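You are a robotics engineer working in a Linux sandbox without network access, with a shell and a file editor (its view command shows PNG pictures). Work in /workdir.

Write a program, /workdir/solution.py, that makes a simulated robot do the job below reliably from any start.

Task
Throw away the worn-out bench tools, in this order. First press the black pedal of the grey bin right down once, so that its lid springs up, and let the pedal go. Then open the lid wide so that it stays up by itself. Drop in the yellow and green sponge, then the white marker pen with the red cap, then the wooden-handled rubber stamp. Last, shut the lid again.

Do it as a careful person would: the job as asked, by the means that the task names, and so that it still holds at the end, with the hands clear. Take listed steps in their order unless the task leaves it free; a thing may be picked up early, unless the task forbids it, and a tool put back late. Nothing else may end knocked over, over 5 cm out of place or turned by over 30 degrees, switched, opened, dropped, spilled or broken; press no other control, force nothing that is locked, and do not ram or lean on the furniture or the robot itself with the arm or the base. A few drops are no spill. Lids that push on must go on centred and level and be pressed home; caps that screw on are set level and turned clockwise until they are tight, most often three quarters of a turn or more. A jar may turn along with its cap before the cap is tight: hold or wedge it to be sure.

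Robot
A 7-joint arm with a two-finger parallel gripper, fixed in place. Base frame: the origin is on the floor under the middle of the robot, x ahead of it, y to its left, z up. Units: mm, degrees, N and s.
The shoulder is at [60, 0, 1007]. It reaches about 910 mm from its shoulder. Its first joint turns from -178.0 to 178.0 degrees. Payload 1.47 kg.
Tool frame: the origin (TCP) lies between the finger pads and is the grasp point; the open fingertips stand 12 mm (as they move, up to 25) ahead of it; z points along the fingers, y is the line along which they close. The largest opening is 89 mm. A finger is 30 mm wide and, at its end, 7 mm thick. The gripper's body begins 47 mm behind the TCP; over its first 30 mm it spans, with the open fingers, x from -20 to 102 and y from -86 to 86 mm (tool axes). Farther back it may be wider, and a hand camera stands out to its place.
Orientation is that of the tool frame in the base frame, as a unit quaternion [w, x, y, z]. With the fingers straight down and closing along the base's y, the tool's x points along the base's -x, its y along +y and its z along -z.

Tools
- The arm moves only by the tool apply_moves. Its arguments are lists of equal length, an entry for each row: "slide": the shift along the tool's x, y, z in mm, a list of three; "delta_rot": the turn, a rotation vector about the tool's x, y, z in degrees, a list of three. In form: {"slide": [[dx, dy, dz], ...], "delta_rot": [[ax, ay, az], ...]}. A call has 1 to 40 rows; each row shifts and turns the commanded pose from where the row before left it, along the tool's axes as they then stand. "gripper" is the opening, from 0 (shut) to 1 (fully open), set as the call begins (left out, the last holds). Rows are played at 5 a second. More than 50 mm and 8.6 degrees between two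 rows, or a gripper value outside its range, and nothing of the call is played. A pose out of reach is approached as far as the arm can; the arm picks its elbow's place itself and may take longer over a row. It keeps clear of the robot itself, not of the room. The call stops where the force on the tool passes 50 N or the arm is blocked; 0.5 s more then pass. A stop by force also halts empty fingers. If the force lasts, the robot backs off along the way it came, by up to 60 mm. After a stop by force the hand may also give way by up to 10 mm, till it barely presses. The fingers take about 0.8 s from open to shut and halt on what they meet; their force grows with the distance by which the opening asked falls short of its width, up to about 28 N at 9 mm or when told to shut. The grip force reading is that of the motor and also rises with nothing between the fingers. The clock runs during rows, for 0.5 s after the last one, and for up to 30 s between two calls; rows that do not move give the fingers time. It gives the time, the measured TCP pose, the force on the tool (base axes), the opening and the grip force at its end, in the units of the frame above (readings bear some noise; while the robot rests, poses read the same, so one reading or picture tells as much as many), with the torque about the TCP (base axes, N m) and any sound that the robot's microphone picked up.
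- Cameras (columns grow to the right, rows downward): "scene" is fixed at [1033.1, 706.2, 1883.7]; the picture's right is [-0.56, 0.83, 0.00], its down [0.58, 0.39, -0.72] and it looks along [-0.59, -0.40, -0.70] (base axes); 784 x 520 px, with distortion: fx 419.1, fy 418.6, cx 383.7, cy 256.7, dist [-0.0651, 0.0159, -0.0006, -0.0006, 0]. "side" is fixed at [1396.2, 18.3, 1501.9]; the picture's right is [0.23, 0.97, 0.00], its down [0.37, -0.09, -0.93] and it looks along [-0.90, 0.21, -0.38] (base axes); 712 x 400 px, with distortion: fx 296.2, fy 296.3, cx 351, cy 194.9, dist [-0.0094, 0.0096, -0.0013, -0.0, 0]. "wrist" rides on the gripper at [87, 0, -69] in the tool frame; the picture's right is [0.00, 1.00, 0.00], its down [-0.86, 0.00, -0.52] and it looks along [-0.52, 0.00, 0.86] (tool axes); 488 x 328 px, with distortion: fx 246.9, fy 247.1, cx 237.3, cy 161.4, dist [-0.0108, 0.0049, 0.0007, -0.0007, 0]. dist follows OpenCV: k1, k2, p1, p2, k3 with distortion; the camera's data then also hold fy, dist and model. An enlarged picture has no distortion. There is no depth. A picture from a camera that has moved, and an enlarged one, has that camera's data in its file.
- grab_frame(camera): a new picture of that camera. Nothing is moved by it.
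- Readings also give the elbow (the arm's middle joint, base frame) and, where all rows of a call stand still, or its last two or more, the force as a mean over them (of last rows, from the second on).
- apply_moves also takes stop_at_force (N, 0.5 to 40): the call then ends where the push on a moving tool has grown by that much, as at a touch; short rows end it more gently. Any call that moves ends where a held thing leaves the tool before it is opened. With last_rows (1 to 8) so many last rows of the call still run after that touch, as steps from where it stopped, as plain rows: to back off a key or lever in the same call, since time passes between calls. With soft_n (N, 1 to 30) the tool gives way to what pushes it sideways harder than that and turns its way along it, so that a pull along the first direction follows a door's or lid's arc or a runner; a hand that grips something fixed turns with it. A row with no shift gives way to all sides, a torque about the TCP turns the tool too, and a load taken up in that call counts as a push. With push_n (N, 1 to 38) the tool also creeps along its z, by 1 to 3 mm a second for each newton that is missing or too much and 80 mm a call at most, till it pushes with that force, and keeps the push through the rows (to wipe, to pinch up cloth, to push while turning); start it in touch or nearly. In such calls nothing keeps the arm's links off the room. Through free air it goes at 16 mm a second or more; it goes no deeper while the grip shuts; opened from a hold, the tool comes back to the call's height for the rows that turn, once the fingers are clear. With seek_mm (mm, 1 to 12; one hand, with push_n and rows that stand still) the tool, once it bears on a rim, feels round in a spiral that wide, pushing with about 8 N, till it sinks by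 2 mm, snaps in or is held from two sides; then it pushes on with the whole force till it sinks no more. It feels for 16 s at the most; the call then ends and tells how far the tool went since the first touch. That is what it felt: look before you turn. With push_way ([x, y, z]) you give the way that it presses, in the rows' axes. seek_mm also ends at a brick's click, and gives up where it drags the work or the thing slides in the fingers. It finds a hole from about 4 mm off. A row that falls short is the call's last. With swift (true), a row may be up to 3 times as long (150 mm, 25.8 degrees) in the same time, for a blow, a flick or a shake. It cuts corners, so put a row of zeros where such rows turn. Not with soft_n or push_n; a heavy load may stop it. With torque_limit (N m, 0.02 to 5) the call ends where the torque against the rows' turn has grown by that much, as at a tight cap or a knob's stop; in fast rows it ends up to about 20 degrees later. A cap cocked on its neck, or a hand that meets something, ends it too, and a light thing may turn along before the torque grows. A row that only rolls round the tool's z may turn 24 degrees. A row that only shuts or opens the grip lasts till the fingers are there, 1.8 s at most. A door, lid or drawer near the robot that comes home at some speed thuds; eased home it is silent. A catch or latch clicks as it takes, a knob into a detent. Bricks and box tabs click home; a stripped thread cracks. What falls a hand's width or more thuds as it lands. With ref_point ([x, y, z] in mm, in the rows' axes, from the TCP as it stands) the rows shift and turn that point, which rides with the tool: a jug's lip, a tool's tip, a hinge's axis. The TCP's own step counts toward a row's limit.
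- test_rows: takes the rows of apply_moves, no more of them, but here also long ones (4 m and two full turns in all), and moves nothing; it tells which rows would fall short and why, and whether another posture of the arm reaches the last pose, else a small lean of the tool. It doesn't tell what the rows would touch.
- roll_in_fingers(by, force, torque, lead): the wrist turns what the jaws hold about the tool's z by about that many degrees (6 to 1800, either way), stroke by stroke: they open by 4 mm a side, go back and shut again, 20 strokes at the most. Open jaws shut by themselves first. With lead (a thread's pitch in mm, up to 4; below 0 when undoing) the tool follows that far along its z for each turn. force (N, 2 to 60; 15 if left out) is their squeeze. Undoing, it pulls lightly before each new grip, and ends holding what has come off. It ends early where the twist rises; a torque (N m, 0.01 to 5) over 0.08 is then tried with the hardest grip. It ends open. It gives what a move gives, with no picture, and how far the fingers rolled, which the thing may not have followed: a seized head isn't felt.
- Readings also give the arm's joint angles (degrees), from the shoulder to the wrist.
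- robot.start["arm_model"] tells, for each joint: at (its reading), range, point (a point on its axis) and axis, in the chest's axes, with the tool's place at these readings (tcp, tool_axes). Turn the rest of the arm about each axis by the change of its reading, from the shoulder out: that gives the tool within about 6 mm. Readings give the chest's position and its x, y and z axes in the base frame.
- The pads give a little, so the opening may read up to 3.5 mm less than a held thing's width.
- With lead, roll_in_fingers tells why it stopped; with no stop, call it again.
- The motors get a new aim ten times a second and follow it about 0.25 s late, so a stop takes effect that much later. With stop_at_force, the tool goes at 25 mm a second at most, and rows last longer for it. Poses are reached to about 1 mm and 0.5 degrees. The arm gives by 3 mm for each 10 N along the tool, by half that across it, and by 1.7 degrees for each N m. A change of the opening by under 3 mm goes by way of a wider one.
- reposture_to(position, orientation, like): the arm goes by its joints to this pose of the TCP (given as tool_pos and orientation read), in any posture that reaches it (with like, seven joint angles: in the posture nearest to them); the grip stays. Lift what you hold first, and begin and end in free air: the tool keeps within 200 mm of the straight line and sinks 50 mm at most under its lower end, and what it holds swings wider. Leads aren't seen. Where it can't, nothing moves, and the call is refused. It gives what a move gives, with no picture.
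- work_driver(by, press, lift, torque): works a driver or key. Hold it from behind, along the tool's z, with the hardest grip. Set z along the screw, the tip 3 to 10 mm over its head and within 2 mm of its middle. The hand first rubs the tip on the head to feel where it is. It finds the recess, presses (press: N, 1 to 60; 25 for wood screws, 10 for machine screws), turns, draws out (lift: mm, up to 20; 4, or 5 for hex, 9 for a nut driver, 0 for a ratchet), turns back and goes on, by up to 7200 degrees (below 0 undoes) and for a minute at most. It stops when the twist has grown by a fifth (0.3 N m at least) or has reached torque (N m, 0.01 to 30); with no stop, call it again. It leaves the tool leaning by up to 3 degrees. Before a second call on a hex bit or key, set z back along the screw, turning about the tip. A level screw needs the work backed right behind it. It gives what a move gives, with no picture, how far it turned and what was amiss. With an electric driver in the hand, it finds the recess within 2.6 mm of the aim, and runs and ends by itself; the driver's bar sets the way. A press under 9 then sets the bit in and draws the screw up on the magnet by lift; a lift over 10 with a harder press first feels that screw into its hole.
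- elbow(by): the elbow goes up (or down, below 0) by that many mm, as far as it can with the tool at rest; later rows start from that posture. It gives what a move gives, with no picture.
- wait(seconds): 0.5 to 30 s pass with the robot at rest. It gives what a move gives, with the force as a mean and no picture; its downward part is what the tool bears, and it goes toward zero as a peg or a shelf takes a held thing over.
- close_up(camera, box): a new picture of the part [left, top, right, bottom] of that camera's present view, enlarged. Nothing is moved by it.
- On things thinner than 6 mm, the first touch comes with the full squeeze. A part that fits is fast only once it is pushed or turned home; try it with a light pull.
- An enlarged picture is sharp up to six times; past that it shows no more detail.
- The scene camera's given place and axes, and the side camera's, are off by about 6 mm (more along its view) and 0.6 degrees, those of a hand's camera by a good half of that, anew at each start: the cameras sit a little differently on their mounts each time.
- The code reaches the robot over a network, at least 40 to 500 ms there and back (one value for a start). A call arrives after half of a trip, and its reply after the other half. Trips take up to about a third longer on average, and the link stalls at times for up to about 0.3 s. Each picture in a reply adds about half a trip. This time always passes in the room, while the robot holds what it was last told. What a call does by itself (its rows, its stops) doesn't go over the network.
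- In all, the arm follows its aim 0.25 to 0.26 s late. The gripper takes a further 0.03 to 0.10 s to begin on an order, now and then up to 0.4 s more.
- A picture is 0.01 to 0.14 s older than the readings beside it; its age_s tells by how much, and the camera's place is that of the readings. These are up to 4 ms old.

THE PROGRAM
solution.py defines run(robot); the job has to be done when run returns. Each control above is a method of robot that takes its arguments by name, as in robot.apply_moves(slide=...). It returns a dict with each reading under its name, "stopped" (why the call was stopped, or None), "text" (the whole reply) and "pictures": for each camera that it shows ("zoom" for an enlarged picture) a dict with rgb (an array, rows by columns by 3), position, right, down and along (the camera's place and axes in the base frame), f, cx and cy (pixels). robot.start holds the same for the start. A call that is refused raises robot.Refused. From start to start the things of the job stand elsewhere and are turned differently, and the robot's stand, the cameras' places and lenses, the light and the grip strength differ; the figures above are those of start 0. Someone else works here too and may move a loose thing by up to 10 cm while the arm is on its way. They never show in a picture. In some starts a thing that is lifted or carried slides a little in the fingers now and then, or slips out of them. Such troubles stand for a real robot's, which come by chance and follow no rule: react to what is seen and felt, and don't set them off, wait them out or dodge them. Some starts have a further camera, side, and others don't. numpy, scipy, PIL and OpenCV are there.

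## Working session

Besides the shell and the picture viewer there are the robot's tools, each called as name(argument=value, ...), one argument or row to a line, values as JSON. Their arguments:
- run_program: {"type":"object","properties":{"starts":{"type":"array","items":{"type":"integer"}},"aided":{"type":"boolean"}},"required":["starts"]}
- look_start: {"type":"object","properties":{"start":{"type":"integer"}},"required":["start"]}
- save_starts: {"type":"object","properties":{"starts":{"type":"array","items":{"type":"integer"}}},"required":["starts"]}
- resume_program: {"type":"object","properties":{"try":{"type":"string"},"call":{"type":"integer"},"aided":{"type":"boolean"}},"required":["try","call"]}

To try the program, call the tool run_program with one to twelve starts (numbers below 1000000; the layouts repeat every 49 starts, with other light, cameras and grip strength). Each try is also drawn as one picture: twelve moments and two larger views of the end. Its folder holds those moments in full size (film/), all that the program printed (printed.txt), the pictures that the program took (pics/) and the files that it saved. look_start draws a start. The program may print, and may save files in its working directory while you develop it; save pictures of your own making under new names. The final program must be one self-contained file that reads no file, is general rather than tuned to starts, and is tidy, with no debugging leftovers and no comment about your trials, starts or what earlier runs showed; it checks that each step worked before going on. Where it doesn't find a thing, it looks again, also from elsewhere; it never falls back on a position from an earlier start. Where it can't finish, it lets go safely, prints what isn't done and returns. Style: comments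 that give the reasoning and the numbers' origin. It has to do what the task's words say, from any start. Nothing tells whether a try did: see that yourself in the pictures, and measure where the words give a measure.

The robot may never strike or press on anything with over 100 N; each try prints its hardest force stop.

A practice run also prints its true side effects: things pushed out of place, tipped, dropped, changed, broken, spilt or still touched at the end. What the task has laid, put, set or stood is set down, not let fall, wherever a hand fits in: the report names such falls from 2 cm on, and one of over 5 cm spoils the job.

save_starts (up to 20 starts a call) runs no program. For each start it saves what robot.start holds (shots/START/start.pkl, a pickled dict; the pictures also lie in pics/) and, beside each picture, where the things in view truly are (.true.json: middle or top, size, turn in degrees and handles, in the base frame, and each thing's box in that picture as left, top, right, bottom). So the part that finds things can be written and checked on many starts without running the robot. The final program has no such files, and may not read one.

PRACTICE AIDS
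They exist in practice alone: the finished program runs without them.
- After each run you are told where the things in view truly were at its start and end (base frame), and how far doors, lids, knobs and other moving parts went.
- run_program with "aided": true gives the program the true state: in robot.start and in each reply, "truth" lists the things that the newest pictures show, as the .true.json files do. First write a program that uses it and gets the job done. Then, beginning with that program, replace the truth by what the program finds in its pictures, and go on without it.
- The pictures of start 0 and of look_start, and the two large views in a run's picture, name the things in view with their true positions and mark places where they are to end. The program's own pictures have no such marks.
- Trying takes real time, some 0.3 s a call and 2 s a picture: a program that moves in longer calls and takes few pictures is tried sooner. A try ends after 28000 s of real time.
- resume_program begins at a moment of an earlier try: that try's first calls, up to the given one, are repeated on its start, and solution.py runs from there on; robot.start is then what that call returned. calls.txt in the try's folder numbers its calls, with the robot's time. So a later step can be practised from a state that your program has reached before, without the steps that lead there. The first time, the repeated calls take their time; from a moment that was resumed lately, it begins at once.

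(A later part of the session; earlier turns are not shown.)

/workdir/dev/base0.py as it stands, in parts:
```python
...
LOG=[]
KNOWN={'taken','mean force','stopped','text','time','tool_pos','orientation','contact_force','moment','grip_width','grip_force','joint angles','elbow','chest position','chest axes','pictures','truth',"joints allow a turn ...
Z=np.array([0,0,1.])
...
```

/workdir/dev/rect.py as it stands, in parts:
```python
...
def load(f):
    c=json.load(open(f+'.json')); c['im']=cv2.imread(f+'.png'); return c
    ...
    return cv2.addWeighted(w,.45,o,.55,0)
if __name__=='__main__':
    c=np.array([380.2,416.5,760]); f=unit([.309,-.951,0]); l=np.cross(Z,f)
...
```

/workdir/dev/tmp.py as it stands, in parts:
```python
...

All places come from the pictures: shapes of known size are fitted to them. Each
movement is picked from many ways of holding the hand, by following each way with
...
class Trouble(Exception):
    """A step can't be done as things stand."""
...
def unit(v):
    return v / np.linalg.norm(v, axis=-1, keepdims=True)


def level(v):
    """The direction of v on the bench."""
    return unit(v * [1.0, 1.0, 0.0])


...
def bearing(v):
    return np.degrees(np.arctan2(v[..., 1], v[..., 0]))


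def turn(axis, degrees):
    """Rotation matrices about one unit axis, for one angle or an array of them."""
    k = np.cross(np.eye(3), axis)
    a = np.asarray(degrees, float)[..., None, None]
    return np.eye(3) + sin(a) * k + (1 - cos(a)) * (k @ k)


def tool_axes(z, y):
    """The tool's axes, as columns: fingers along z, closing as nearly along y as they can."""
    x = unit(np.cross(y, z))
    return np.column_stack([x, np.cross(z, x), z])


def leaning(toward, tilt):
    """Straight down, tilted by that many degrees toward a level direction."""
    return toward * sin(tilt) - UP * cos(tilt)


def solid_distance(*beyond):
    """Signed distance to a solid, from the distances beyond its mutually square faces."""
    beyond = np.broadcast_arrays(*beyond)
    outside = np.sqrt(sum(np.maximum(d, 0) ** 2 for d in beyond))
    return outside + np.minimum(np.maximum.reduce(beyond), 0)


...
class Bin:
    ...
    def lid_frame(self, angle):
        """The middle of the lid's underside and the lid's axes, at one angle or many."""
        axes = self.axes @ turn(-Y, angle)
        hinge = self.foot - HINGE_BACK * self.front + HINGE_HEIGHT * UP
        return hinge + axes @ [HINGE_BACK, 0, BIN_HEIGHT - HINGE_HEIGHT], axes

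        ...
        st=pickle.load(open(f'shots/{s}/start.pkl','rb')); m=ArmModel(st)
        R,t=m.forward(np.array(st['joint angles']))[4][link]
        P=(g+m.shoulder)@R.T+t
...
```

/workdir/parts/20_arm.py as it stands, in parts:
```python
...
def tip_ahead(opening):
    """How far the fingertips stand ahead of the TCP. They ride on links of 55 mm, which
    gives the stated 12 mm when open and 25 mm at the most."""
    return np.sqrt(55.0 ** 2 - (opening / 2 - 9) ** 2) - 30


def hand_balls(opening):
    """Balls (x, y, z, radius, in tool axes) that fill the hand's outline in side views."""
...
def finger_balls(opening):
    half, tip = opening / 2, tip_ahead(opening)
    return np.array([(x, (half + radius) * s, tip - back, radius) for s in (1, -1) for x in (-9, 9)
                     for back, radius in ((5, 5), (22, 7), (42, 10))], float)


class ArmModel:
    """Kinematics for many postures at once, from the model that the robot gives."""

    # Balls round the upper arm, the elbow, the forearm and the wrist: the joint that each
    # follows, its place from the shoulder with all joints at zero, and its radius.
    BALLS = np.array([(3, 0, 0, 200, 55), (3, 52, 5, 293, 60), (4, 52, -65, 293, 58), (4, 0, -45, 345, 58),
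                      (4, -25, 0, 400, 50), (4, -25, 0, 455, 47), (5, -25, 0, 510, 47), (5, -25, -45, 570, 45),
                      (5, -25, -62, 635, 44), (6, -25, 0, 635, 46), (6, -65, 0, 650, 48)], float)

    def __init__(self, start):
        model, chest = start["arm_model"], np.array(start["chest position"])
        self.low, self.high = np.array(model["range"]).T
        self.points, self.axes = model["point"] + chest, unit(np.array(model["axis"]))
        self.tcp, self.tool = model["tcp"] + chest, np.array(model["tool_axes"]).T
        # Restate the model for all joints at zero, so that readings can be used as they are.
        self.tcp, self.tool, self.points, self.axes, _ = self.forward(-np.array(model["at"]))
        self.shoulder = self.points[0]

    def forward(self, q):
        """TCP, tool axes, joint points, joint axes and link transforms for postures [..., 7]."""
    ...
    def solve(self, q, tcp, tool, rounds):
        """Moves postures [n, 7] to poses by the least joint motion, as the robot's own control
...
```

View /workdir/dev/m.png

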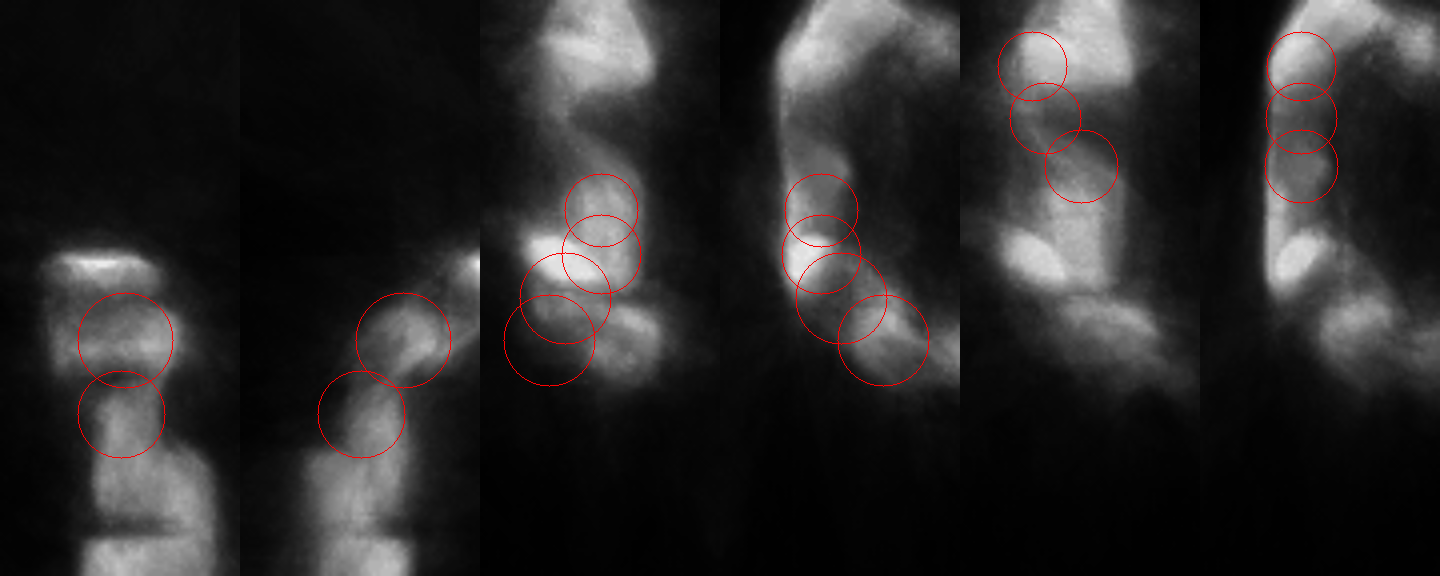

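```bash
cd /workdir && python3 - <<'E'
s=open('parts/20_arm.py').read()
a=s.index("    BALLS = np.array("); b=s.index("    def __init__(self, start)")
s=s[:a]+'''    BALLS = np.array([(3, 0, 0, 190, 55), (3, 52, 22, 293, 58), (4, 52, -55, 293, 55), (4, -25, -50, 390, 58),
                      (4, -25, 0, 400, 52), (4, -25, 0, 455, 47), (5, -25, 0, 510, 47), (5, -25, -45, 570, 43),
                      (5, -25, -55, 635, 44), (6, -25, 15, 635, 52), (6, -65, 0, 650, 48)], float)

'''+s[b:]
open('parts/20_arm.py','w').write(s)
E
cat > parts/30_plan.py <<'E'
# ---------------------------------------------------------------- planning and moving

class Arm:
    """Picks movements that keep clear of what is known to be there, and plays them."""

    MAST, MAST_HEAD = np.array([-95.0, 170.0]), np.array([-78.0, 188.0, 1532.0])    # on the robot's stand

    def __init__(self, robot, clutter):
        self.robot, self.clutter = robot, clutter
        self.model = ArmModel(robot.start)
        self.random = np.random.default_rng(0)
        self.bin, self.lid = None, 0.0
        self.load = 0.0                     # radius of a ball round what the fingers hold
        self.avoid = np.zeros((0, 4))       # balls round things that are to stay where they are
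        self.note(robot.start)
        self.aim = self.pose

    def note(self, reply):
        w, x, y, z = reply["orientation"]
        self.pose = np.array(reply["tool_pos"]), Rotation.from_quat([x, y, z, w]).as_matrix()
        self.joints, self.width = np.array(reply["joint angles"]), reply["grip_width"]
        self.force = np.array(reply["contact_force"])
        return not reply["stopped"]

    def settle(self):
        """Rows count from the commanded pose; at rest in free air that is the measured one."""
        self.note(self.robot.wait(seconds=0.5))
        self.aim = self.pose

    def outward(self, point):
        return level(point - self.model.shoulder)

    def strain(self, q, lid, opening, fingers, wish):
        """For postures [..., 7]: how awkward and cramped each is, the least room round it, and its TCP.

        wish is the room that the hand would like; the fingers count unless they are to touch the bin.
        """
        hand = hand_balls(opening)
        on_tool = np.vstack([hand] + [finger_balls(opening)] * fingers + [[0, 0, 0, self.load]] * (self.load > 0))
        tcp, at, radii = self.model.balls(q, on_tool)
        arm = len(self.model.BALLS)
        body = arm + len(hand)
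        gap = self.bin.distance(at, lid)
        gap[..., :body] = np.minimum(gap[..., :body], at[..., :body, 2] - BENCH)
        for ball in self.avoid:
            gap = np.minimum(gap, np.linalg.norm(at - ball[:3], axis=-1) - ball[3])
        gap = np.minimum(gap, np.linalg.norm(at[..., :2] - self.MAST, axis=-1) - 25)
        gap = np.minimum(gap, np.linalg.norm(at - self.MAST_HEAD, axis=-1) - 110)
        # From the wrist on, the arm can also meet its own foot and shoulder.
        own = at[..., arm - 4:, :] - self.model.shoulder
        own = np.minimum(solid_distance(np.linalg.norm(own[..., :2], axis=-1) - 65, own[..., 2]),
                         np.linalg.norm(own - 30 * UP, axis=-1) - 125)
        gap[..., arm - 4:] = np.minimum(gap[..., arm - 4:], own)
        gap -= radii
        # The elbow can be foretold to about 10 mm only, so the arm counts as that much thicker.
        arm_room, hand_room = gap[..., :arm].min(-1) - 10, gap[..., arm:].min(-1)
        to_end = np.minimum(q - self.model.low, self.model.high - q).min(-1)
        bent = q[..., 3] - 23               # the arm is straight with its fourth joint at 23 degrees
        sunk = (self.clutter.top(at) - at[..., 2] + radii).max(-1)

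        def lack(have, want):
            return np.maximum(1 - have / want, 0) ** 2

        cost = (4 * lack(arm_room, 50) + 4 * lack(hand_room, wish) + 3 * lack(to_end, 25) + 4 * lack(bent, 35)
                + np.clip(sunk + 15, 0, 75) / 25)
        fits = (to_end > 4) & (bent > 8)
        return cost, np.where(fits, np.minimum(arm_room, hand_room), -100), tcp

    def rank(self, ways, lid, opening, fingers):
        """The ways (dislike, TCPs, tool axes) that the arm can follow, best first, with the postures to begin in."""
        dislike, tcps, tools = (np.array(column) for column in zip(*ways))
        # The wrist lies 247 mm behind the TCP and 76 mm aside, and at most 649 mm from the shoulder.
        wrists = np.linalg.norm(tcps - 247 * tools[..., 2] - self.model.shoulder, axis=-1)
        near = np.flatnonzero(wrists.max(-1) < 649 + 76)
        if not len(near):
            return []
        swings = (0, -40, 40)
        index = np.tile(near, len(swings))
        q, good = self.model.posture(tcps[index, 0], tools[index, 0], np.repeat(swings, len(near)))
        paths = q[:, None]
        for k in range(1, tcps.shape[1]):
            if good.any():
                index, paths = index[good], paths[good]
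                q, good = self.model.solve(paths[:, -1], tcps[index, k], tools[index, k], 5)
                good &= ((q > self.model.low) & (q < self.model.high)).all(-1)
                paths = np.concatenate([paths, q[:, None]], 1)
        index, paths = index[good], paths[good]
        cost, room, _ = self.strain(paths, lid, opening, fingers, 25)
        cost = (dislike[index] + cost.mean(-1) + cost.max(-1) + abs(paths[:, 0] - self.joints).sum(-1) / 400
                + (np.diff(paths, axis=1) ** 2).sum((1, 2)) / 8000 + abs(paths[:, 0, 2]) / 150)
        return [(index[i], paths[i, 0]) for i in np.argsort(cost) if room[i].min() > 3]

    def route(self, goal):
        """Postures by which the joints get to the goal with room to spare, or None.

        Two postures on the way are drawn at random, ever closer round the best so far.
        """
        corners = np.linspace(self.joints, goal, 4)
        shares = np.linspace(0, 1, 14)[:, None]

        def weigh(routes):
            q = (routes[:, :-1, None] + shares * np.diff(routes, axis=1)[:, :, None]).reshape(len(routes), -1, 7)
            cost, room, tcp = self.strain(q, self.lid, self.width, True, 55)
            height = tcp[..., 2] - BENCH
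            short = np.maximum(np.minimum(room[:, [0, -1]].min(-1) - 3, 25) - room.min(-1),
                               np.minimum(height[:, [0, -1]].min(-1) - 15, 120) - height.min(-1))
            # A short way of the tool also keeps what it carries over the bench.
            length = np.linalg.norm(np.diff(tcp, axis=1), axis=-1).sum(-1) / (200 if self.load else 600)
            effort = np.linalg.norm(np.diff(routes, axis=1), axis=-1).sum(-1) / 150
            extra = cost.max(-1) - cost[:, [0, -1]].max(-1)
            return 2 * cost.mean(-1) + extra + length + effort + np.maximum(short, 0), short <= 0, extra

        _, clear, extra = weigh(corners[None])
        if clear[0] and extra[0] < 0.1:
            return corners[[0, -1]]
        for spread in (35, 25, 25, 15, 15, 8, 8, 4):
            routes = np.repeat(corners[None], 70, 0)
            routes[1:, 1:3] += self.random.normal(0, 0.7 * spread, (69, 1, 7))
            routes[1:, 1:3] += self.random.normal(0, 0.4 * spread, (69, 2, 7))
            cost, clear, _ = weigh(routes)
            corners = routes[cost.argmin()]
        return corners if clear[cost.argmin()] else None

    def swing_to(self, start, goal):
        """Goes by the joints, in stretches on which the tool keeps near the straight line."""
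        tcp, tool = self.model.forward(np.linspace(start, goal, 9))[:2]
        bow = np.linalg.norm(tcp - np.linspace(tcp[0], tcp[-1], 9), axis=-1).max()
        if bow > 70 or tcp[:, 2].min() < min(tcp[0, 2], tcp[-1, 2]) - 20 or abs(goal - start).max() > 150:
            return self.swing_to(start, (start + goal) / 2) and self.swing_to((start + goal) / 2, goal)
        x, y, z, w = Rotation.from_matrix(tool[-1]).as_quat().tolist()
        try:
            return self.note(self.robot.reposture_to(position=tcp[-1].tolist(), orientation=[w, x, y, z],
                                                     like=goal.tolist()))
        except self.robot.Refused:
            return False

    def rows(self, tcps, tools, step, twist):
        (at, held), slides, turns = self.aim, [], []
        for tcp, tool in zip(tcps, tools):
            whole = Rotation.from_matrix(held.T @ tool).as_rotvec(degrees=True)
            count = int(max(np.linalg.norm(tcp - at) / step, np.linalg.norm(whole) / twist)) + 1
            for i in range(count):
                now = held @ Rotation.from_rotvec(whole * i / count, degrees=True).as_matrix()
                slides.append(((tcp - at) / count @ now).tolist())
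                turns.append((whole / count).tolist())
            at, held = tcp, tool
        return slides, turns

    def follow(self, tcps, tools, speed, **options):
        """Takes the tool straight from pose to pose; False if the robot stopped on the way."""
        slides, turns = self.rows(tcps, tools, speed / 5, 6)
        for i in range(0, len(slides), 40):
            if not self.note(self.robot.apply_moves(slide=slides[i:i + 40], delta_rot=turns[i:i + 40], **options)):
                self.settle()
                return False
        self.aim = tcps[-1], tools[-1]
        return True

    def grip(self, opening, rows=2):
        still = [[0, 0, 0]] * rows
        self.note(self.robot.apply_moves(slide=still, delta_rot=still, gripper=opening / OPEN))

    def holds(self):
        # The thinnest thing, the marker, reads 17 mm; empty fingers read 0.
        return self.width > 5

    def approach(self, ways, lid=None, opening=OPEN, fingers=True):
        """Goes to the beginning of the best way and returns that way's TCPs and tool axes."""
        lid = self.lid if lid is None else lid
        if not self.load and abs(self.width - opening) > 4:
            self.grip(opening)
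        for index, posture in self.rank(ways, lid, opening, fingers)[:8]:
            _, tcps, tools = ways[index]
            route = self.route(posture)
            if route is None:
                continue
            arrived = all(self.swing_to(a, b) for a, b in zip(route, route[1:]))
            self.settle()
            if self.load and not self.holds():
                raise Trouble("it slipped out of the fingers")
            if arrived:
                slides, turns = self.rows(tcps, tools, 200, 45)
                if "fall short" not in self.robot.test_rows(slide=slides, delta_rot=turns)["text"]:
                    return np.array(tcps), np.array(tools)
        raise Trouble("the arm finds no clear way there")


E
cat > parts/40_ways.py <<'E'
# ---------------------------------------------------------------- ways of doing each movement
# A way is (dislike, TCPs, tool axes): the poses of one movement, and how much it is worse than the ideal.

CAMERA_AT = np.array([87.0, 0.0, -69.0])    # the wrist camera, in tool axes


def ways_to_look(target, side, distances, slopes, spreads):
    """Shows the target to the wrist camera, best from the given side and at the first distance and slope."""
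    ways = []
    for distance, slope, spread in itertools.product(distances, slopes, spreads):
        toward = -turn(UP, spread) @ side
        sight = leaning(toward, 90 - slope)
        for roll in range(0, 360, 45):
            # The line of sight leaves the tool's z by 24 degrees, which keeps it above the fingers.
            tool = tool_axes(sight, np.cross(UP, toward)) @ turn(UP, roll) @ turn(Y, 24)
            dislike = abs(spread) / 25 + abs(distance - distances[0]) / 100 + abs(slope - slopes[0]) / 25
            ways.append((dislike, [target - distance * sight - tool @ CAMERA_AT], [tool]))
    return ways


def ways_to_press(pedal_bin):
    """Shut fingers, leaning away from the bin: from afar, over the pedal, on it, and right down."""
    ways = []
    spot = pedal_bin.foot + (PEDAL_OUT - 19) * pedal_bin.front + PEDAL_TOP * UP
    tip = np.array([(x, y, tip_ahead(0)) for x in (-14, 14) for y in (-7, 7)])
    for tilt, aside, roll in itertools.product((18, 28, 40), range(-75, 76, 25), range(0, 360, 30)):
        toward = -turn(UP, aside) @ pedal_bin.front
        tool = tool_axes(leaning(toward, tilt), np.cross(UP, toward)) @ turn(UP, roll)
        corners = tip @ tool.T
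        # The lowest corner bears on the pedal and the foremost nears the wall; they share the pedal's depth.
        lowest = corners[corners[:, 2] < corners[:, 2].min() + 2]
        outer, inner = (lowest @ pedal_bin.front).min(), (corners @ pedal_bin.front).min()
        on = spot - corners.mean(0) * [1, 1, 0] - corners[:, 2].min() * UP
        on += (corners.mean(0) @ pedal_bin.front - (outer + inner) / 2 - 4) * pedal_bin.front
        over = on + 20 * UP
        ways.append((tilt / 40 + (outer - inner) / 15,
                     [over - 90 * tool[:, 2] + 25 * pedal_bin.front, over, on, on - PEDAL_TRAVEL * UP], [tool] * 4))
    return ways


def fork_poses(pedal_bin, angles, spots, headings, slants, flip):
    """Poses of the half open hand with the lid's edge between its fingers.

    All is in the lid's axes. spots: the lower fingertip. headings: where the fingers point within
    the lid's plane, 0 being toward the hinge. slants: how steeply they point at its underside.
    """
    middle, axes = pedal_bin.lid_frame(angles)
    along = turn(UP, -headings) @ -X
    z = along * cos(slants)[:, None] + UP * sin(slants)[:, None]
    y = UP * cos(slants)[:, None] - along * sin(slants)[:, None]
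    tcps = spots + FORK / 2 * y - tip_ahead(FORK) * z
    return middle + (axes @ tcps[..., None])[..., 0], axes @ np.stack([flip * np.cross(y, z), flip * y, z], -1)


def under_tab(headings):
    """The fingertip's spot under the tab, with the 30 mm wide finger 7 mm off the bin's rim."""
    headings = np.asarray(headings, float)
    return np.stack([BIN_RADIUS + 7 + 15 * abs(sin(headings)), 8 * sin(headings), TAB_UNDER + 0 * headings], -1)


def off_tab(heading):
    """Two spots by which the lower finger leaves the tab of the shut lid: below it, then away."""
    below = under_tab(heading) - 16 * UP
    return np.array([below, below + 70 * unit(X + turn(UP, -heading) @ X)])


# The lid's angle at each pose. It is taken to just short of its stop, as a push on the stop tips the bin.
OPENING = np.r_[0, 0, np.linspace(0, LID_STOP - 1, 11), LID_STOP - 1, LID_STOP - 1]


def ways_to_open(pedal_bin):
    """The lower finger gets under the tab, takes it up along its arc, and leaves it."""
    ways = []
    share = np.clip((OPENING - 8) / (OPENING[-1] - 8), 0, 1)
    for heading, veer, low, high, flip in itertools.product(range(-100, 101, 25), (-25, 0, 25), (0, -18, -35),
                                                            (30, 55, 80), (1, -1)):
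        if abs(heading + veer) <= 100:
            headings = heading + veer * share
            spots = under_tab(headings)
            spots[:2] = off_tab(heading)[::-1]
            # The upper finger is behind the lid, so the hand draws back along its own fingers.
            back = turn(UP, -headings[-1]) @ X * cos(high) - UP * sin(high)
            spots[-2:] += [-12 * UP, -12 * UP + 75 * back]
            ways.append((abs(heading) / 100 - low / 50,
                         *fork_poses(pedal_bin, OPENING, spots, headings, low + (high - low) * share, flip)))
    return ways


def shutting(angle):
    return np.r_[angle, angle, np.linspace(angle - 14, 0, 10), 0, 0]


def ways_to_shut(pedal_bin, angle):
    """The fingers straddle the standing lid's edge. One pulls it over; the other bears it down, ending at the tab."""
    ways = []
    angles = shutting(angle)
    share = np.clip((angles - 8) / (angle - 8), 0, 1)
    pulling = np.clip((angles - 10) / 50, 0, 1)[:, None]      # under 60 degrees the lid surely sinks by its weight
    for heading, low, around, last, high, flip in itertools.product(
            range(-90, 91, 30), (0, -25), (0, -50, 50, -80, 80), range(-120, 121, 30), (15, 42), (1, -1)):
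        if abs(last - heading) > 60 or abs(last - around) > (45 if around else 90):
            continue
        headings, slants = heading + (last - heading) * share, low + (high - low) * share
        # The edge is taken at the tab, or, where that is out of reach, farther round the rim.
        out = turn(UP, -around) @ X
        edge, thickness = ((BIN_RADIUS - 20) * out, 25) if around else (under_tab(last) - 7 * X, 5)
        spots = pulling * edge + (1 - pulling) * under_tab(headings)
        # Slanted, the lower finger has to go farther in for the upper one to be behind the lid.
        spots += turn(UP, -headings) @ -X * FORK * np.maximum(sin(slants), 0)[:, None]
        spots[:2] -= (FORK * cos(high) - thickness) / 2 * UP
        spots[0] += 75 * unit(out + turn(UP, -last) @ X)
        spots[-2:] = off_tab(heading)
        ways.append((abs(heading) / 100 - low / 50 + high / 50 + abs(around) / 100,
                     *fork_poses(pedal_bin, angles, spots, headings, slants, flip)))
    return ways


def ways_to_grasp(thing, place, outward, backs):
    """Down along the fingers from each of the distances in backs, closing across the thing where it is narrow."""
    middle, axes = thing.pose(place)
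    point = middle + axes @ thing.grasp
    across = turn(UP, place[2] + np.arange(0, 360, 15)) @ X
    widths = np.ptp(thing.handle @ axes.T @ across.T, axis=0)
    leans = [(0, 0)] + list(itertools.product((12, 24, 36, 48), range(0, 360, 30)))
    ways = []
    for (y, excess), (tilt, aside) in itertools.product(zip(across, widths - widths.min()), leans):
        tool = tool_axes(leaning(turn(UP, aside) @ outward, tilt), y)
        uneven = np.degrees(np.arcsin(abs(tool[2, 1])))
        if excess > 22 or uneven > thing.uneven:
            continue
        # The fingertips stay 4 mm over what the thing lies on, all the while they shut.
        drop = max(15 * abs(tool[2, 0]) + (w / 2 + 7) * abs(tool[2, 1]) - tip_ahead(w) * tool[2, 2]
                   for w in (OPEN, 60, 20))
        tcp = point - 6 * tool[:, 2]
        tcp = tcp + max(BENCH + place[3] + 4 + drop - tcp[2], 0) / tool[2, 2] * tool[:, 2]
        ways.append((tilt / 30 + uneven / thing.uneven + excess / 15,
                     [tcp - back * tool[:, 2] for back in backs], [tool] * len(backs)))
    return ways


def ways_to_drop(pedal_bin, outward, load):
    """From over the bin's mouth down into it, so that what is let go can't get out."""
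    ways = []
    for tilt, depth, roll in itertools.product((0, 15, 30, 45), (70, 40, 15), range(0, 360, 30)):
        tool = tool_axes(leaning(outward, tilt), np.cross(UP, outward)) @ turn(UP, roll)
        middle = pedal_bin.mouth + 10 * pedal_bin.front
        ways.append((tilt / 40 - depth / 60, [middle + (load + 35) * UP, middle, middle - depth * UP], [tool] * 3))
    return ways


E
cat > parts/50_things.py <<'E'
# ---------------------------------------------------------------- the things' shapes

def block(x, y, low, high, corner):
    """The corners of a block, 2x by 2y, whose upright edges are rounded."""
    return np.array([(sx * (x - corner + corner * cos(a)), sy * (y - corner + corner * sin(a)), z)
                     for sx in (1, -1) for sy in (1, -1) for a in (0, 45, 90) for z in (low, high)])


def lathe(*profile):
    """Points on a body turned about z, from pairs of height and radius."""
    return np.array([(r * cos(a), r * sin(a), z) for z, r in profile for a in range(0, 360, 30)])


class Thing:
    """A thing as convex, coloured parts. Its place is (x, y, yaw, height over the bench, side it rests on)."""

    def __init__(self, name, parts, rests, handle, grasp, uneven):
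        self.name, self.parts, self.rests = name, parts, rests
        self.points = np.vstack([points for _, points in parts])
        self.handle = np.vstack([parts[i][1] for i in handle])     # what goes between the fingers
        self.grasp = np.array(grasp, float)
        self.uneven = uneven                # how far from level the fingers may close on it
        self.radius = np.linalg.norm(self.points - self.grasp, axis=1).max() + 5

    def pose(self, place):
        axes = turn(UP, place[2]) @ self.rests[int(place[4])]
        return np.array([place[0], place[1], BENCH + place[3] - (self.points @ axes[2]).min()]), axes

    def balls(self, place):
        """Three balls along its longest side that hold it."""
        middle, axes = self.pose(place)
        low, high = self.points.min(0), self.points.max(0)
        longest = (high - low) * (high - low == (high - low).max())
        radius = np.linalg.norm(high - low - longest) / 2 + 5
        return [(*(middle + axes @ ((low + high) / 2 + share * longest)), radius) for share in (-0.3, 0, 0.3)]


FLAT = np.eye(3)
SPONGE = Thing("sponge", [("yellow", block(45, 30, -16, 8, 7)), ("scourer", block(45, 30, 8, 16, 7))],
               [FLAT, turn(X, 180), turn(X, 90), turn(Y, 90)], (0, 1), (0, 0, 0), 14)
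MARKER = Thing("marker pen", [("red", lathe((-67.5, 8), (-61, 8))), ("white", lathe((-61, 8.5), (18, 8.5))),
                              ("red", lathe((19, 9.3), (67.5, 8.7)))],
               [turn(Y, 90)], (0, 1, 2), (0, 0, 0), 9)
STAMP = Thing("rubber stamp", [("wood", block(31, 16, -35, -17, 2)), ("wood", lathe((-17, 7.5), (10, 8.5))),
                               ("wood", lathe((5, 8), (14, 14), (23, 16), (31, 14), (37, 8), (39, 0)))],
              [FLAT, turn(X, 90), turn(Y, 110)], (1, 2), (0, 0, 22), 25)
THINGS = (SPONGE, MARKER, STAMP)


E
cat > dev/aided_job.py <<'E'
import pickle,time
np.set_printoptions(precision=1,suppress=True,linewidth=200)
class NoClutter:
    def top(self,at): return np.zeros(at.shape[:-1])
class Spy:
    """logs every call, keeps the truth and saves pictures with it"""
    def __init__(s,robot):
        s.r=robot; s.start=robot.start; s.Refused=robot.Refused; s.T={}; s.data=[]; s.tag='start'; s.width=89; s.quiet=getattr(robot,'quiet',False); s.take(robot.start)
    def take(s,r):
        for t in r.get('truth') or []: s.T[t['name']]=t
        if 'grip_width' in r: s.width=r['grip_width']; s.read={k:r[k] for k in ('tool_pos','orientation','joint angles')}
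        for k,c in r.get('pictures',{}).items():
            s.data.append(dict(tag=s.tag,cam=k,pic={**c,'rgb':cv2.imencode('.png',c['rgb'])[1]},truth=dict(s.T),width=s.width,read=s.read))
    def __getattr__(s,n):
        def f(**kw):
            try: r=getattr(s.r,n)(**kw)
            except s.Refused as e: print('REFUSED',n,e,kw); raise
            s.take(r)
            if n=='test_rows':
                if 'short' in r['text']: print('SHORT',r['text'])
            elif 'tool_pos' in r and not s.quiet:
                print('  ',s.tag,n[:5],r['time'],np.array(r['tool_pos']),'F',r['contact_force'],'w',r['grip_width'],np.array(r['joint angles']).astype(int),('dq',np.array(r['joint angles'])-kw['like'],np.array(r['tool_pos'])-kw['position']) if 'like' in kw else '','STOP '+r['stopped'] if r['stopped'] else '',r.get('heard',''),s.T.get('pedal',{}).get('now'),s.T.get('pedal bin lid',{}).get('now'))
            return r
        return f
def true_place(t):
    if 'corners' in t:
        C=np.array(t['corners'])[:,:2]; yaw=bearing(max((C[1]-C[0],C[2]-C[1]),key=np.linalg.norm))
    else: yaw=t['yaw']
    return np.array([*t['centre'][:2],yaw,0,0])
def true_bin(T):
    l=T['pedal bin lid']; f=level(np.array(l['handles'][0])-l['pivot']); c=l['pivot']+f*126.2
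    return Bin(c[0],c[1],bearing(f))
def run(robot):
    robot=Spy(robot)
    try: job(robot)
    finally:
        if not robot.quiet: pickle.dump(robot.data,open('data.pkl','wb'))
def job(robot):
    T=robot.T; arm=Arm(robot,NoClutter()); B=arm.bin=true_bin(T)
    def zoom(P,mm):
        c=robot.start['pictures'].get('scene')
        if not c: return
        d=P-c['position']; z=d@c['along']; u=c['cx']+c['f']*(d@c['right'])/z; v=c['cy']+c['f']*(d@c['down'])/z; w=mm*c['f']/z
        robot.close_up(camera='scene',box=[int(max(u-w*1.5,0)),int(max(v-w,0)),int(min(u+w*1.5,783)),int(min(v+w,519))])
    def pic(cam='wrist'): robot.grab_frame(camera=cam)
    def avoid(things): arm.avoid=np.array([b for t in things for b in t.balls(true_place(T[t.name]))]).reshape(-1,4)
    out=arm.outward(B.foot); avoid(THINGS)
    robot.tag='bin0'; zoom(B.foot+170*UP,260)
    robot.tag='bin1'; arm.approach(ways_to_look(B.mouth-40*UP,-out,(380,320),(55,45,65),(0,-25,25,-50,50))); pic()
    robot.tag='bin2'; arm.approach(ways_to_look(B.mouth-50*UP+110*B.front,B.front,(290,240),(60,50,70),(0,-20,20,-40,40,-60,60))); pic()
    robot.tag='press'; P,R=arm.approach(ways_to_press(B),np.array([0,0,0,LID_BY_PEDAL]),0,False); pic()
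    arm.follow(P[:2],R[:2],100); arm.settle()
    arm.follow([P[2],P[3]-7*UP],R[2:],15,stop_at_force=35); print('PRESS',arm.pose[0]-P[3],arm.force); pic('scene')
    arm.follow(P[[2,1]],R[:2],12); arm.follow(P[:1],R[:1],100)
    robot.tag='open'; P,R=arm.approach(ways_to_open(B),OPENING,FORK,False); pic()
    arm.follow(P[:2],R[:2],25,stop_at_force=4); zoom(P[1],130)
    arm.follow(P[2:-3],R[2:-3],70); arm.follow(P[-3:-2],R[-3:-2],25); zoom(P[-3],200); arm.follow(P[-2:],R[-2:],70); pic(); pic('scene')
    arm.lid=T['pedal bin lid']['now'] if not robot.quiet else 93
    if arm.lid<80: print('LID NOT OPEN'); return
    for i,t in enumerate(THINGS):
      for attempt in range(3):
        avoid(THINGS[i+1:])
        robot.tag=t.name[:6]+'_far'; pic('scene'); pl=true_place(T[t.name]); zoom(t.pose(pl)[0],150)
        arm.approach(ways_to_grasp(t,pl,arm.outward(t.pose(pl)[0]),(200,80,0))); pic()
        if np.abs(pl-true_place(T[t.name]))[:2].max()>3: print('MOVED',t.name,pl,T[t.name])
        for k in range(3):
            robot.tag=t.name[:6]+'_near'; pl=true_place(T[t.name])
            P,R=arm.approach(ways_to_grasp(t,pl,arm.outward(t.pose(pl)[0]),(90,0))); pic()
            if np.abs(pl-true_place(T[t.name]))[:2].max()<3: break
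            print('MOVED late',t.name,pl,T[t.name])
        arm.follow(P,R,25,stop_at_force=6); robot.tag=t.name[:6]+'_at'; pic(); arm.grip(0,8)
        arm.follow([P[1]+25*UP,P[0]+50*UP],R,80); arm.load=t.radius
        robot.tag=t.name[:6]+'_carry'
        try:
            if not arm.holds(): raise Trouble('no hold')
            P,R=arm.approach(ways_to_drop(B,out,t.radius)); arm.follow(P,R,100)
            if not arm.holds(): raise Trouble('lost in the mouth')
        except Trouble as e:
            arm.load=0; pic(); pic('scene'); print('TROUBLE',e,T[t.name])
            if np.linalg.norm(np.array(T[t.name]['centre'])[:2]-B.foot[:2])<120: break
            continue
        arm.grip(OPEN,6); arm.load=0; arm.follow(P[:1],R[:1],120)
        robot.tag=t.name[:6]+'_in'; arm.approach(ways_to_look(B.foot+10*UP,-out,(470,520),(85,80),(0,-45,45))); pic()
        break
    robot.tag='shut'; P,R=arm.approach(ways_to_shut(B,arm.lid),shutting(arm.lid),FORK,False); pic()
    arm.follow(P[:2],R[:2],25,stop_at_force=4); zoom(P[1],150)
    arm.follow(P[2:5],R[2:5],60); zoom(P[4],150)
    arm.follow(P[5:-3],R[5:-3],60); arm.follow(P[-3:-1],R[-3:-1],25); arm.follow(P[-1:],R[-1:],80); pic(); pic('scene')
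E
cat > dev/mock.py <<'E'
import sys,json,glob,pickle,time,io,contextlib,numpy as np
src=''.join(open(f).read() for f in sorted(glob.glob('parts/[1-5]*.py')))+open('dev/aided_job.py').read()
open('dev/aided_full.py','w').write(src); sys.path.insert(0,'dev')
from aided_full import *
import aided_full as S
class Mock:
    quiet=True
    class Refused(Exception): pass
    def __init__(s,n):
        st=pickle.load(open(f'shots/{n}/start.pkl','rb')); st['pictures']={}
        st['truth']=[t for f in glob.glob(f'shots/{n}/pics/*.true.json') for t in json.load(open(f))['things']]
        s.start=st; s.m=ArmModel(st); s.q=np.array(st['joint angles']); s.w=89; s.n=0
    def rep(s):
        p,R=s.m.forward(s.q)[:2]; x,y,z,w=Rotation.from_matrix(R).as_quat()
        return {'tool_pos':p,'orientation':[w,x,y,z],'joint angles':s.q,'grip_width':s.w,'contact_force':[0,0,0],'stopped':None,'text':'','time':0}
    def wait(s,**k): return s.rep()
    def grab_frame(s,**k): return {}
    def test_rows(s,**k): return {'text':''}
    def reposture_to(s,position,orientation,like): s.q=np.array(like); s.n+=1; return s.rep()
    def apply_moves(s,slide,delta_rot,gripper=None,**k):
        if gripper is not None: s.w=max(gripper*89,20)
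        p,R=s.m.forward(s.q)[:2]
        for a,d in zip(slide,delta_rot):
            assert np.linalg.norm(a)<50 and np.linalg.norm(d)<8.6
            p=p+R@a; R=R@Rotation.from_rotvec(d,degrees=True).as_matrix()
            s.q=s.m.solve(s.q[None],p[None],R[None],2)[0][0]
        return s.rep()
orig=Arm.rank; LOG=[]
def rank(self,ways,lid,opening,fingers):
    t=time.time(); r=orig(self,ways,lid,opening,fingers); t=time.time()-t
    if r:
        i,q=r[0]; Q=[q]
        for p,R in list(zip(*ways[i][1:]))[1:]: Q.append(self.model.solve(Q[-1][None],p[None],R[None],5)[0][0])
        c,room,_=self.strain(np.array(Q),lid,opening,fingers,25)
        if self.robot.tag in('press','open','shut') or c.max()>.8 or len(r)<6: LOG.append(f'{self.robot.tag}:n{len(r)} d{ways[i][0]:.1f} c{c.max():.1f} r{room.min():.0f} dq{np.abs(np.diff(Q+[Q[-1]],axis=0)).max():.0f}'+(f' t{t:.0f}' if t>2 else ''))
    return r
Arm.rank=rank
if __name__=='__main__':
  for n in eval(sys.argv[1]):
    LOG.clear(); m=Mock(n); t=time.time(); err=''
    with contextlib.redirect_stdout(io.StringIO()) as o:
        try: run(m)
        except Trouble as e: err='FAIL '+str(e)
    print(n,f'{time.time()-t:.0f}s',m.n,' | '.join(LOG),err,'TROUBLE' if 'TROUBLE' in o.getvalue() else '',flush=True)
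E
export OMP_NUM_THREADS=1 OPENBLAS_NUM_THREADS=1; python3 dev/mock.py "[0,1,2,5,13]"
```

```text
Traceback (most recent call last):
  File "/workdir/dev/mock.py", line 42, in <module>
    try: run(m)
         ~~~^^^
  File "/workdir/dev/aided_full.py", line 647, in run
    try: job(robot)
         ~~~^^^^^^^
  File "/workdir/dev/aided_full.py", line 688, in job
    P,R=arm.approach(ways_to_drop(B,out,t.radius)); arm.follow(P,R,100)
        ~~~~~~~~~~~~^^^^^^^^^^^^^^^^^^^^^^^^^^^^^^
  File "/workdir/dev/aided_full.py", line 398, in approach
    for index, posture in self.rank(ways, lid, opening, fingers)[:8]:
                          ~~~~~~~~~^^^^^^^^^^^^^^^^^^^^^^^^^^^^^
  File "/workdir/dev/mock.py", line 30, in rank
    t=time.time(); r=orig(self,ways,lid,opening,fingers); t=time.time()-t
                     ~~~~^^^^^^^^^^^^^^^^^^^^^^^^^^^^^^^
  File "/workdir/dev/aided_full.py", line 314, in rank
    cost, room, _ = self.strain(paths, lid, opening, fingers, 25)
                    ~~~~~~~~~~~^^^^^^^^^^^^^^^^^^^^^^^^^^^^^^^^^^
  File "/workdir/dev/aided_full.py", line 265, in strain
    on_tool = np.vstack([hand] + [finger_balls(opening)] * fingers + [[0, 0, 0, self.load]] * (self.load > 0))
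                                                                     ~~~~~~~~~~~~~~~~~~~~~~~^~~~~~~~~~~~~~~~~
TypeError: can't multiply sequence by non-int of type 'numpy.bool'
```

```bash
cd /workdir && sed -i 's/\* (self.load > 0))/* bool(self.load))/' parts/30_plan.py; export OMP_NUM_THREADS=1 OPENBLAS_NUM_THREADS=1; python3 dev/mock.py "[0,1,2,5,13]"
```

```text
0 11s 32 press:n245 d1.6 c0.2 r20 dq15 | open:n151 d0.0 c0.0 r40 dq12 | shut:n274 d0.3 c0.5 r23 dq21  
1 12s 34 press:n111 d1.5 c0.9 r13 dq12 | open:n98 d0.5 c0.0 r32 dq11 | sponge_far:n47 d1.8 c2.1 r7 dq20 | sponge_near:n67 d2.4 c1.1 r12 dq14 | shut:n166 d0.9 c0.3 r18 dq14  
2 9s 33 press:n267 d1.6 c0.0 r24 dq14 | open:n133 d0.0 c0.0 r40 dq15 | shut:n294 d1.4 c0.0 r22 dq20  
5 9s 32 press:n219 d1.6 c0.1 r24 dq13 | open:n23 d1.2 c0.2 r26 dq53 | shut:n74 d2.4 c0.2 r19 dq19  
13 12s 38 press:n36 d1.9 c1.5 r13 dq18 | open:n36 d0.8 c0.1 r22 dq10 | shut:n172 d0.9 c0.3 r18 dq13  
```

```bash
cd /workdir && sed -i 's|(outer - inner) / 15|(outer - inner) / 30|' parts/40_ways.py; export OMP_NUM_THREADS=1 OPENBLAS_NUM_THREADS=1; (python3 dev/mock.py "range(0,36,2)" > dev/mock_a.txt &  sleep 2; python3 dev/mock.py "range(1,36,2)" > dev/mock_b.txt; wait); sort -n dev/mock_?.txt; cp dev/aided_full.py solution.py
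```

```text
0 11s 32 press:n245 d1.3 c0.2 r20 dq15 | open:n151 d0.0 c0.0 r40 dq12 | shut:n274 d0.3 c0.5 r23 dq21  
1 13s 34 press:n111 d1.2 c0.9 r13 dq12 | open:n98 d0.5 c0.0 r32 dq11 | sponge_far:n47 d1.8 c2.1 r7 dq20 | sponge_near:n67 d2.4 c1.1 r12 dq14 | shut:n166 d0.9 c0.3 r18 dq14  
2 10s 33 press:n267 d1.3 c0.0 r24 dq14 | open:n133 d0.0 c0.0 r40 dq15 | shut:n294 d1.4 c0.0 r22 dq20  
3 14s 37 press:n203 d1.3 c0.2 r20 dq14 | open:n98 d0.2 c0.2 r41 dq16 | shut:n253 d1.3 c0.1 r20 dq19  
4 10s 31 press:n183 d1.3 c0.0 r24 dq14 | open:n185 d0.2 c0.0 r41 dq11 | shut:n308 d0.6 c0.1 r20 dq16  
5 11s 32 press:n219 d1.7 c0.1 r23 dq13 | open:n23 d0.2 c1.6 r41 dq41 | shut:n74 d2.4 c0.2 r19 dq19  
6 13s 32 press:n256 d1.3 c0.0 r24 dq15 | open:n160 d0.0 c0.0 r40 dq12 | shut:n327 d0.3 c0.0 r23 dq18  
7 13s 32 press:n123 d1.3 c0.7 r15 dq14 | open:n115 d0.0 c0.0 r40 dq13 | shut:n301 d1.1 c0.3 r26 dq28  
8 12s 33 press:n252 d1.3 c0.0 r24 dq15 | open:n140 d0.0 c0.0 r40 dq11 | shut:n292 d0.8 c0.0 r25 dq12  
9 12s 34 press:n243 d1.3 c0.0 r24 dq15 | open:n190 d0.0 c0.0 r40 dq10 | shut:n293 d1.1 c0.0 r28 dq15  
10 13s 35 press:n112 d1.3 c0.0 r24 dq17 | open:n162 d0.5 c0.0 r32 dq12 | shut:n280 d0.6 c0.1 r20 dq16  
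11 13s 34 press:n259 d1.3 c0.0 r24 dq14 | open:n128 d0.0 c0.0 r40 dq12 | shut:n301 d0.8 c0.0 r25 dq12  
12 11s 34 press:n54 d1.2 c0.9 r13 dq12 | open:n55 d0.5 c0.0 r32 dq10 | shut:n119 d1.9 c0.1 r20 dq9  
13 12s 38 press:n36 d1.5 c1.5 r13 dq18 | open:n36 d0.8 c0.1 r22 dq10 | shut:n172 d0.9 c0.3 r18 dq13  
14 12s 33 press:n137 d1.4 c0.2 r20 dq14 | open:n152 d0.2 c0.0 r41 dq11 | shut:n140 d1.6 c0.4 r17 dq16  
15 9s 32 press:n150 d1.4 c0.2 r20 dq13 | open:n93 d0.2 c0.0 r41 dq16 | sponge_carry:n112 d-0.8 c0.9 r21 dq33 | shut:n255 d1.3 c0.1 r20 dq20  
16 13s 35 press:n142 d1.3 c0.0 r24 dq17 | open:n151 d0.2 c0.0 r41 dq15 | shut:n20 d1.8 c0.4 r17 dq18  
17 14s 35 press:n185 d1.3 c0.0 r24 dq16 | open:n134 d0.4 c0.0 r39 dq13 | shut:n24 d1.8 c0.4 r17 dq17  
18 13s 36 press:n115 d1.3 c0.3 r24 dq20 | open:n93 d0.5 c0.0 r32 dq11 | shut:n217 d0.6 c0.4 r20 dq19  
19 11s 33 press:n117 d1.4 c0.9 r13 dq13 | open:n191 d0.2 c0.0 r41 dq12 | shut:n319 d0.3 c0.1 r23 dq19  
20 13s 37 press:n55 d1.2 c0.9 r13 dq12 | open:n86 d0.5 c0.0 r32 dq12 | shut:n187 d0.9 c0.3 r18 dq14  
21 12s 34 press:n205 d1.3 c0.2 r24 dq24 | open:n125 d0.0 c0.0 r40 dq15 | shut:n303 d1.4 c0.0 r22 dq19  
22 12s 35 press:n180 d1.3 c0.0 r24 dq12 | open:n95 d0.5 c0.0 r32 dq14 | shut:n220 d1.3 c0.1 r20 dq15  
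23 10s 33 press:n70 d1.3 c0.0 r24 dq20 | open:n122 d0.2 c0.0 r41 dq14 | shut:n123 d0.8 c0.9 r13 dq12  
24 12s 34 press:n250 d1.3 c0.0 r24 dq15 | open:n138 d0.0 c0.0 r40 dq11 | shut:n73 d1.9 c0.6 r15 dq13  
25 13s 35 press:n213 d1.3 c0.0 r24 dq14 | open:n122 d0.4 c0.0 r39 dq17 | shut:n109 d1.1 c1.1 r24 dq28  
26 12s 34 press:n49 d1.2 c0.9 r13 dq16 | open:n114 d0.2 c0.0 r41 dq14 | shut:n40 d1.1 c0.4 r23 dq25  
27 11s 32 press:n131 d1.2 c0.9 r13 dq18 | open:n85 d0.5 c0.3 r27 dq20 | shut:n15 d2.2 c0.8 r14 dq23  
28 11s 33 press:n198 d1.3 c0.0 r24 dq16 | open:n113 d0.2 c0.0 r41 dq19 | shut:n50 d2.7 c1.0 r20 dq17  
29 12s 34 press:n94 d1.2 c0.9 r13 dq16 | open:n142 d0.5 c0.0 r27 dq15 | shut:n35 d1.3 c2.1 r13 dq18  
30 10s 32 press:n144 d1.3 c0.0 r24 dq14 | open:n162 d0.2 c0.0 r41 dq12 | shut:n268 d0.6 c0.3 r20 dq15  
31 12s 35 press:n155 d1.3 c0.0 r24 dq12 | open:n69 d0.5 c0.2 r32 dq14 | shut:n96 d1.9 c0.1 r22 dq14  
32 13s 37 press:n215 d1.4 c0.0 r23 dq14 | open:n148 d0.2 c0.0 r41 dq13 | shut:n280 d0.8 c0.9 r13 dq11  
33 12s 36 press:n207 d1.3 c0.0 r24 dq15 | open:n82 d0.2 c0.0 r41 dq17 | shut:n56 d1.8 c0.1 r21 dq17  
34 11s 33 press:n205 d1.3 c0.0 r24 dq13 | open:n167 d0.2 c0.0 r41 dq13 | shut:n322 d0.3 c0.0 r23 dq19  
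35 11s 32 press:n249 d1.3 c0.0 r24 dq15 | open:n149 d0.0 c0.0 r40 dq11 | shut:n212 d1.3 c0.2 r20 dq12  
```

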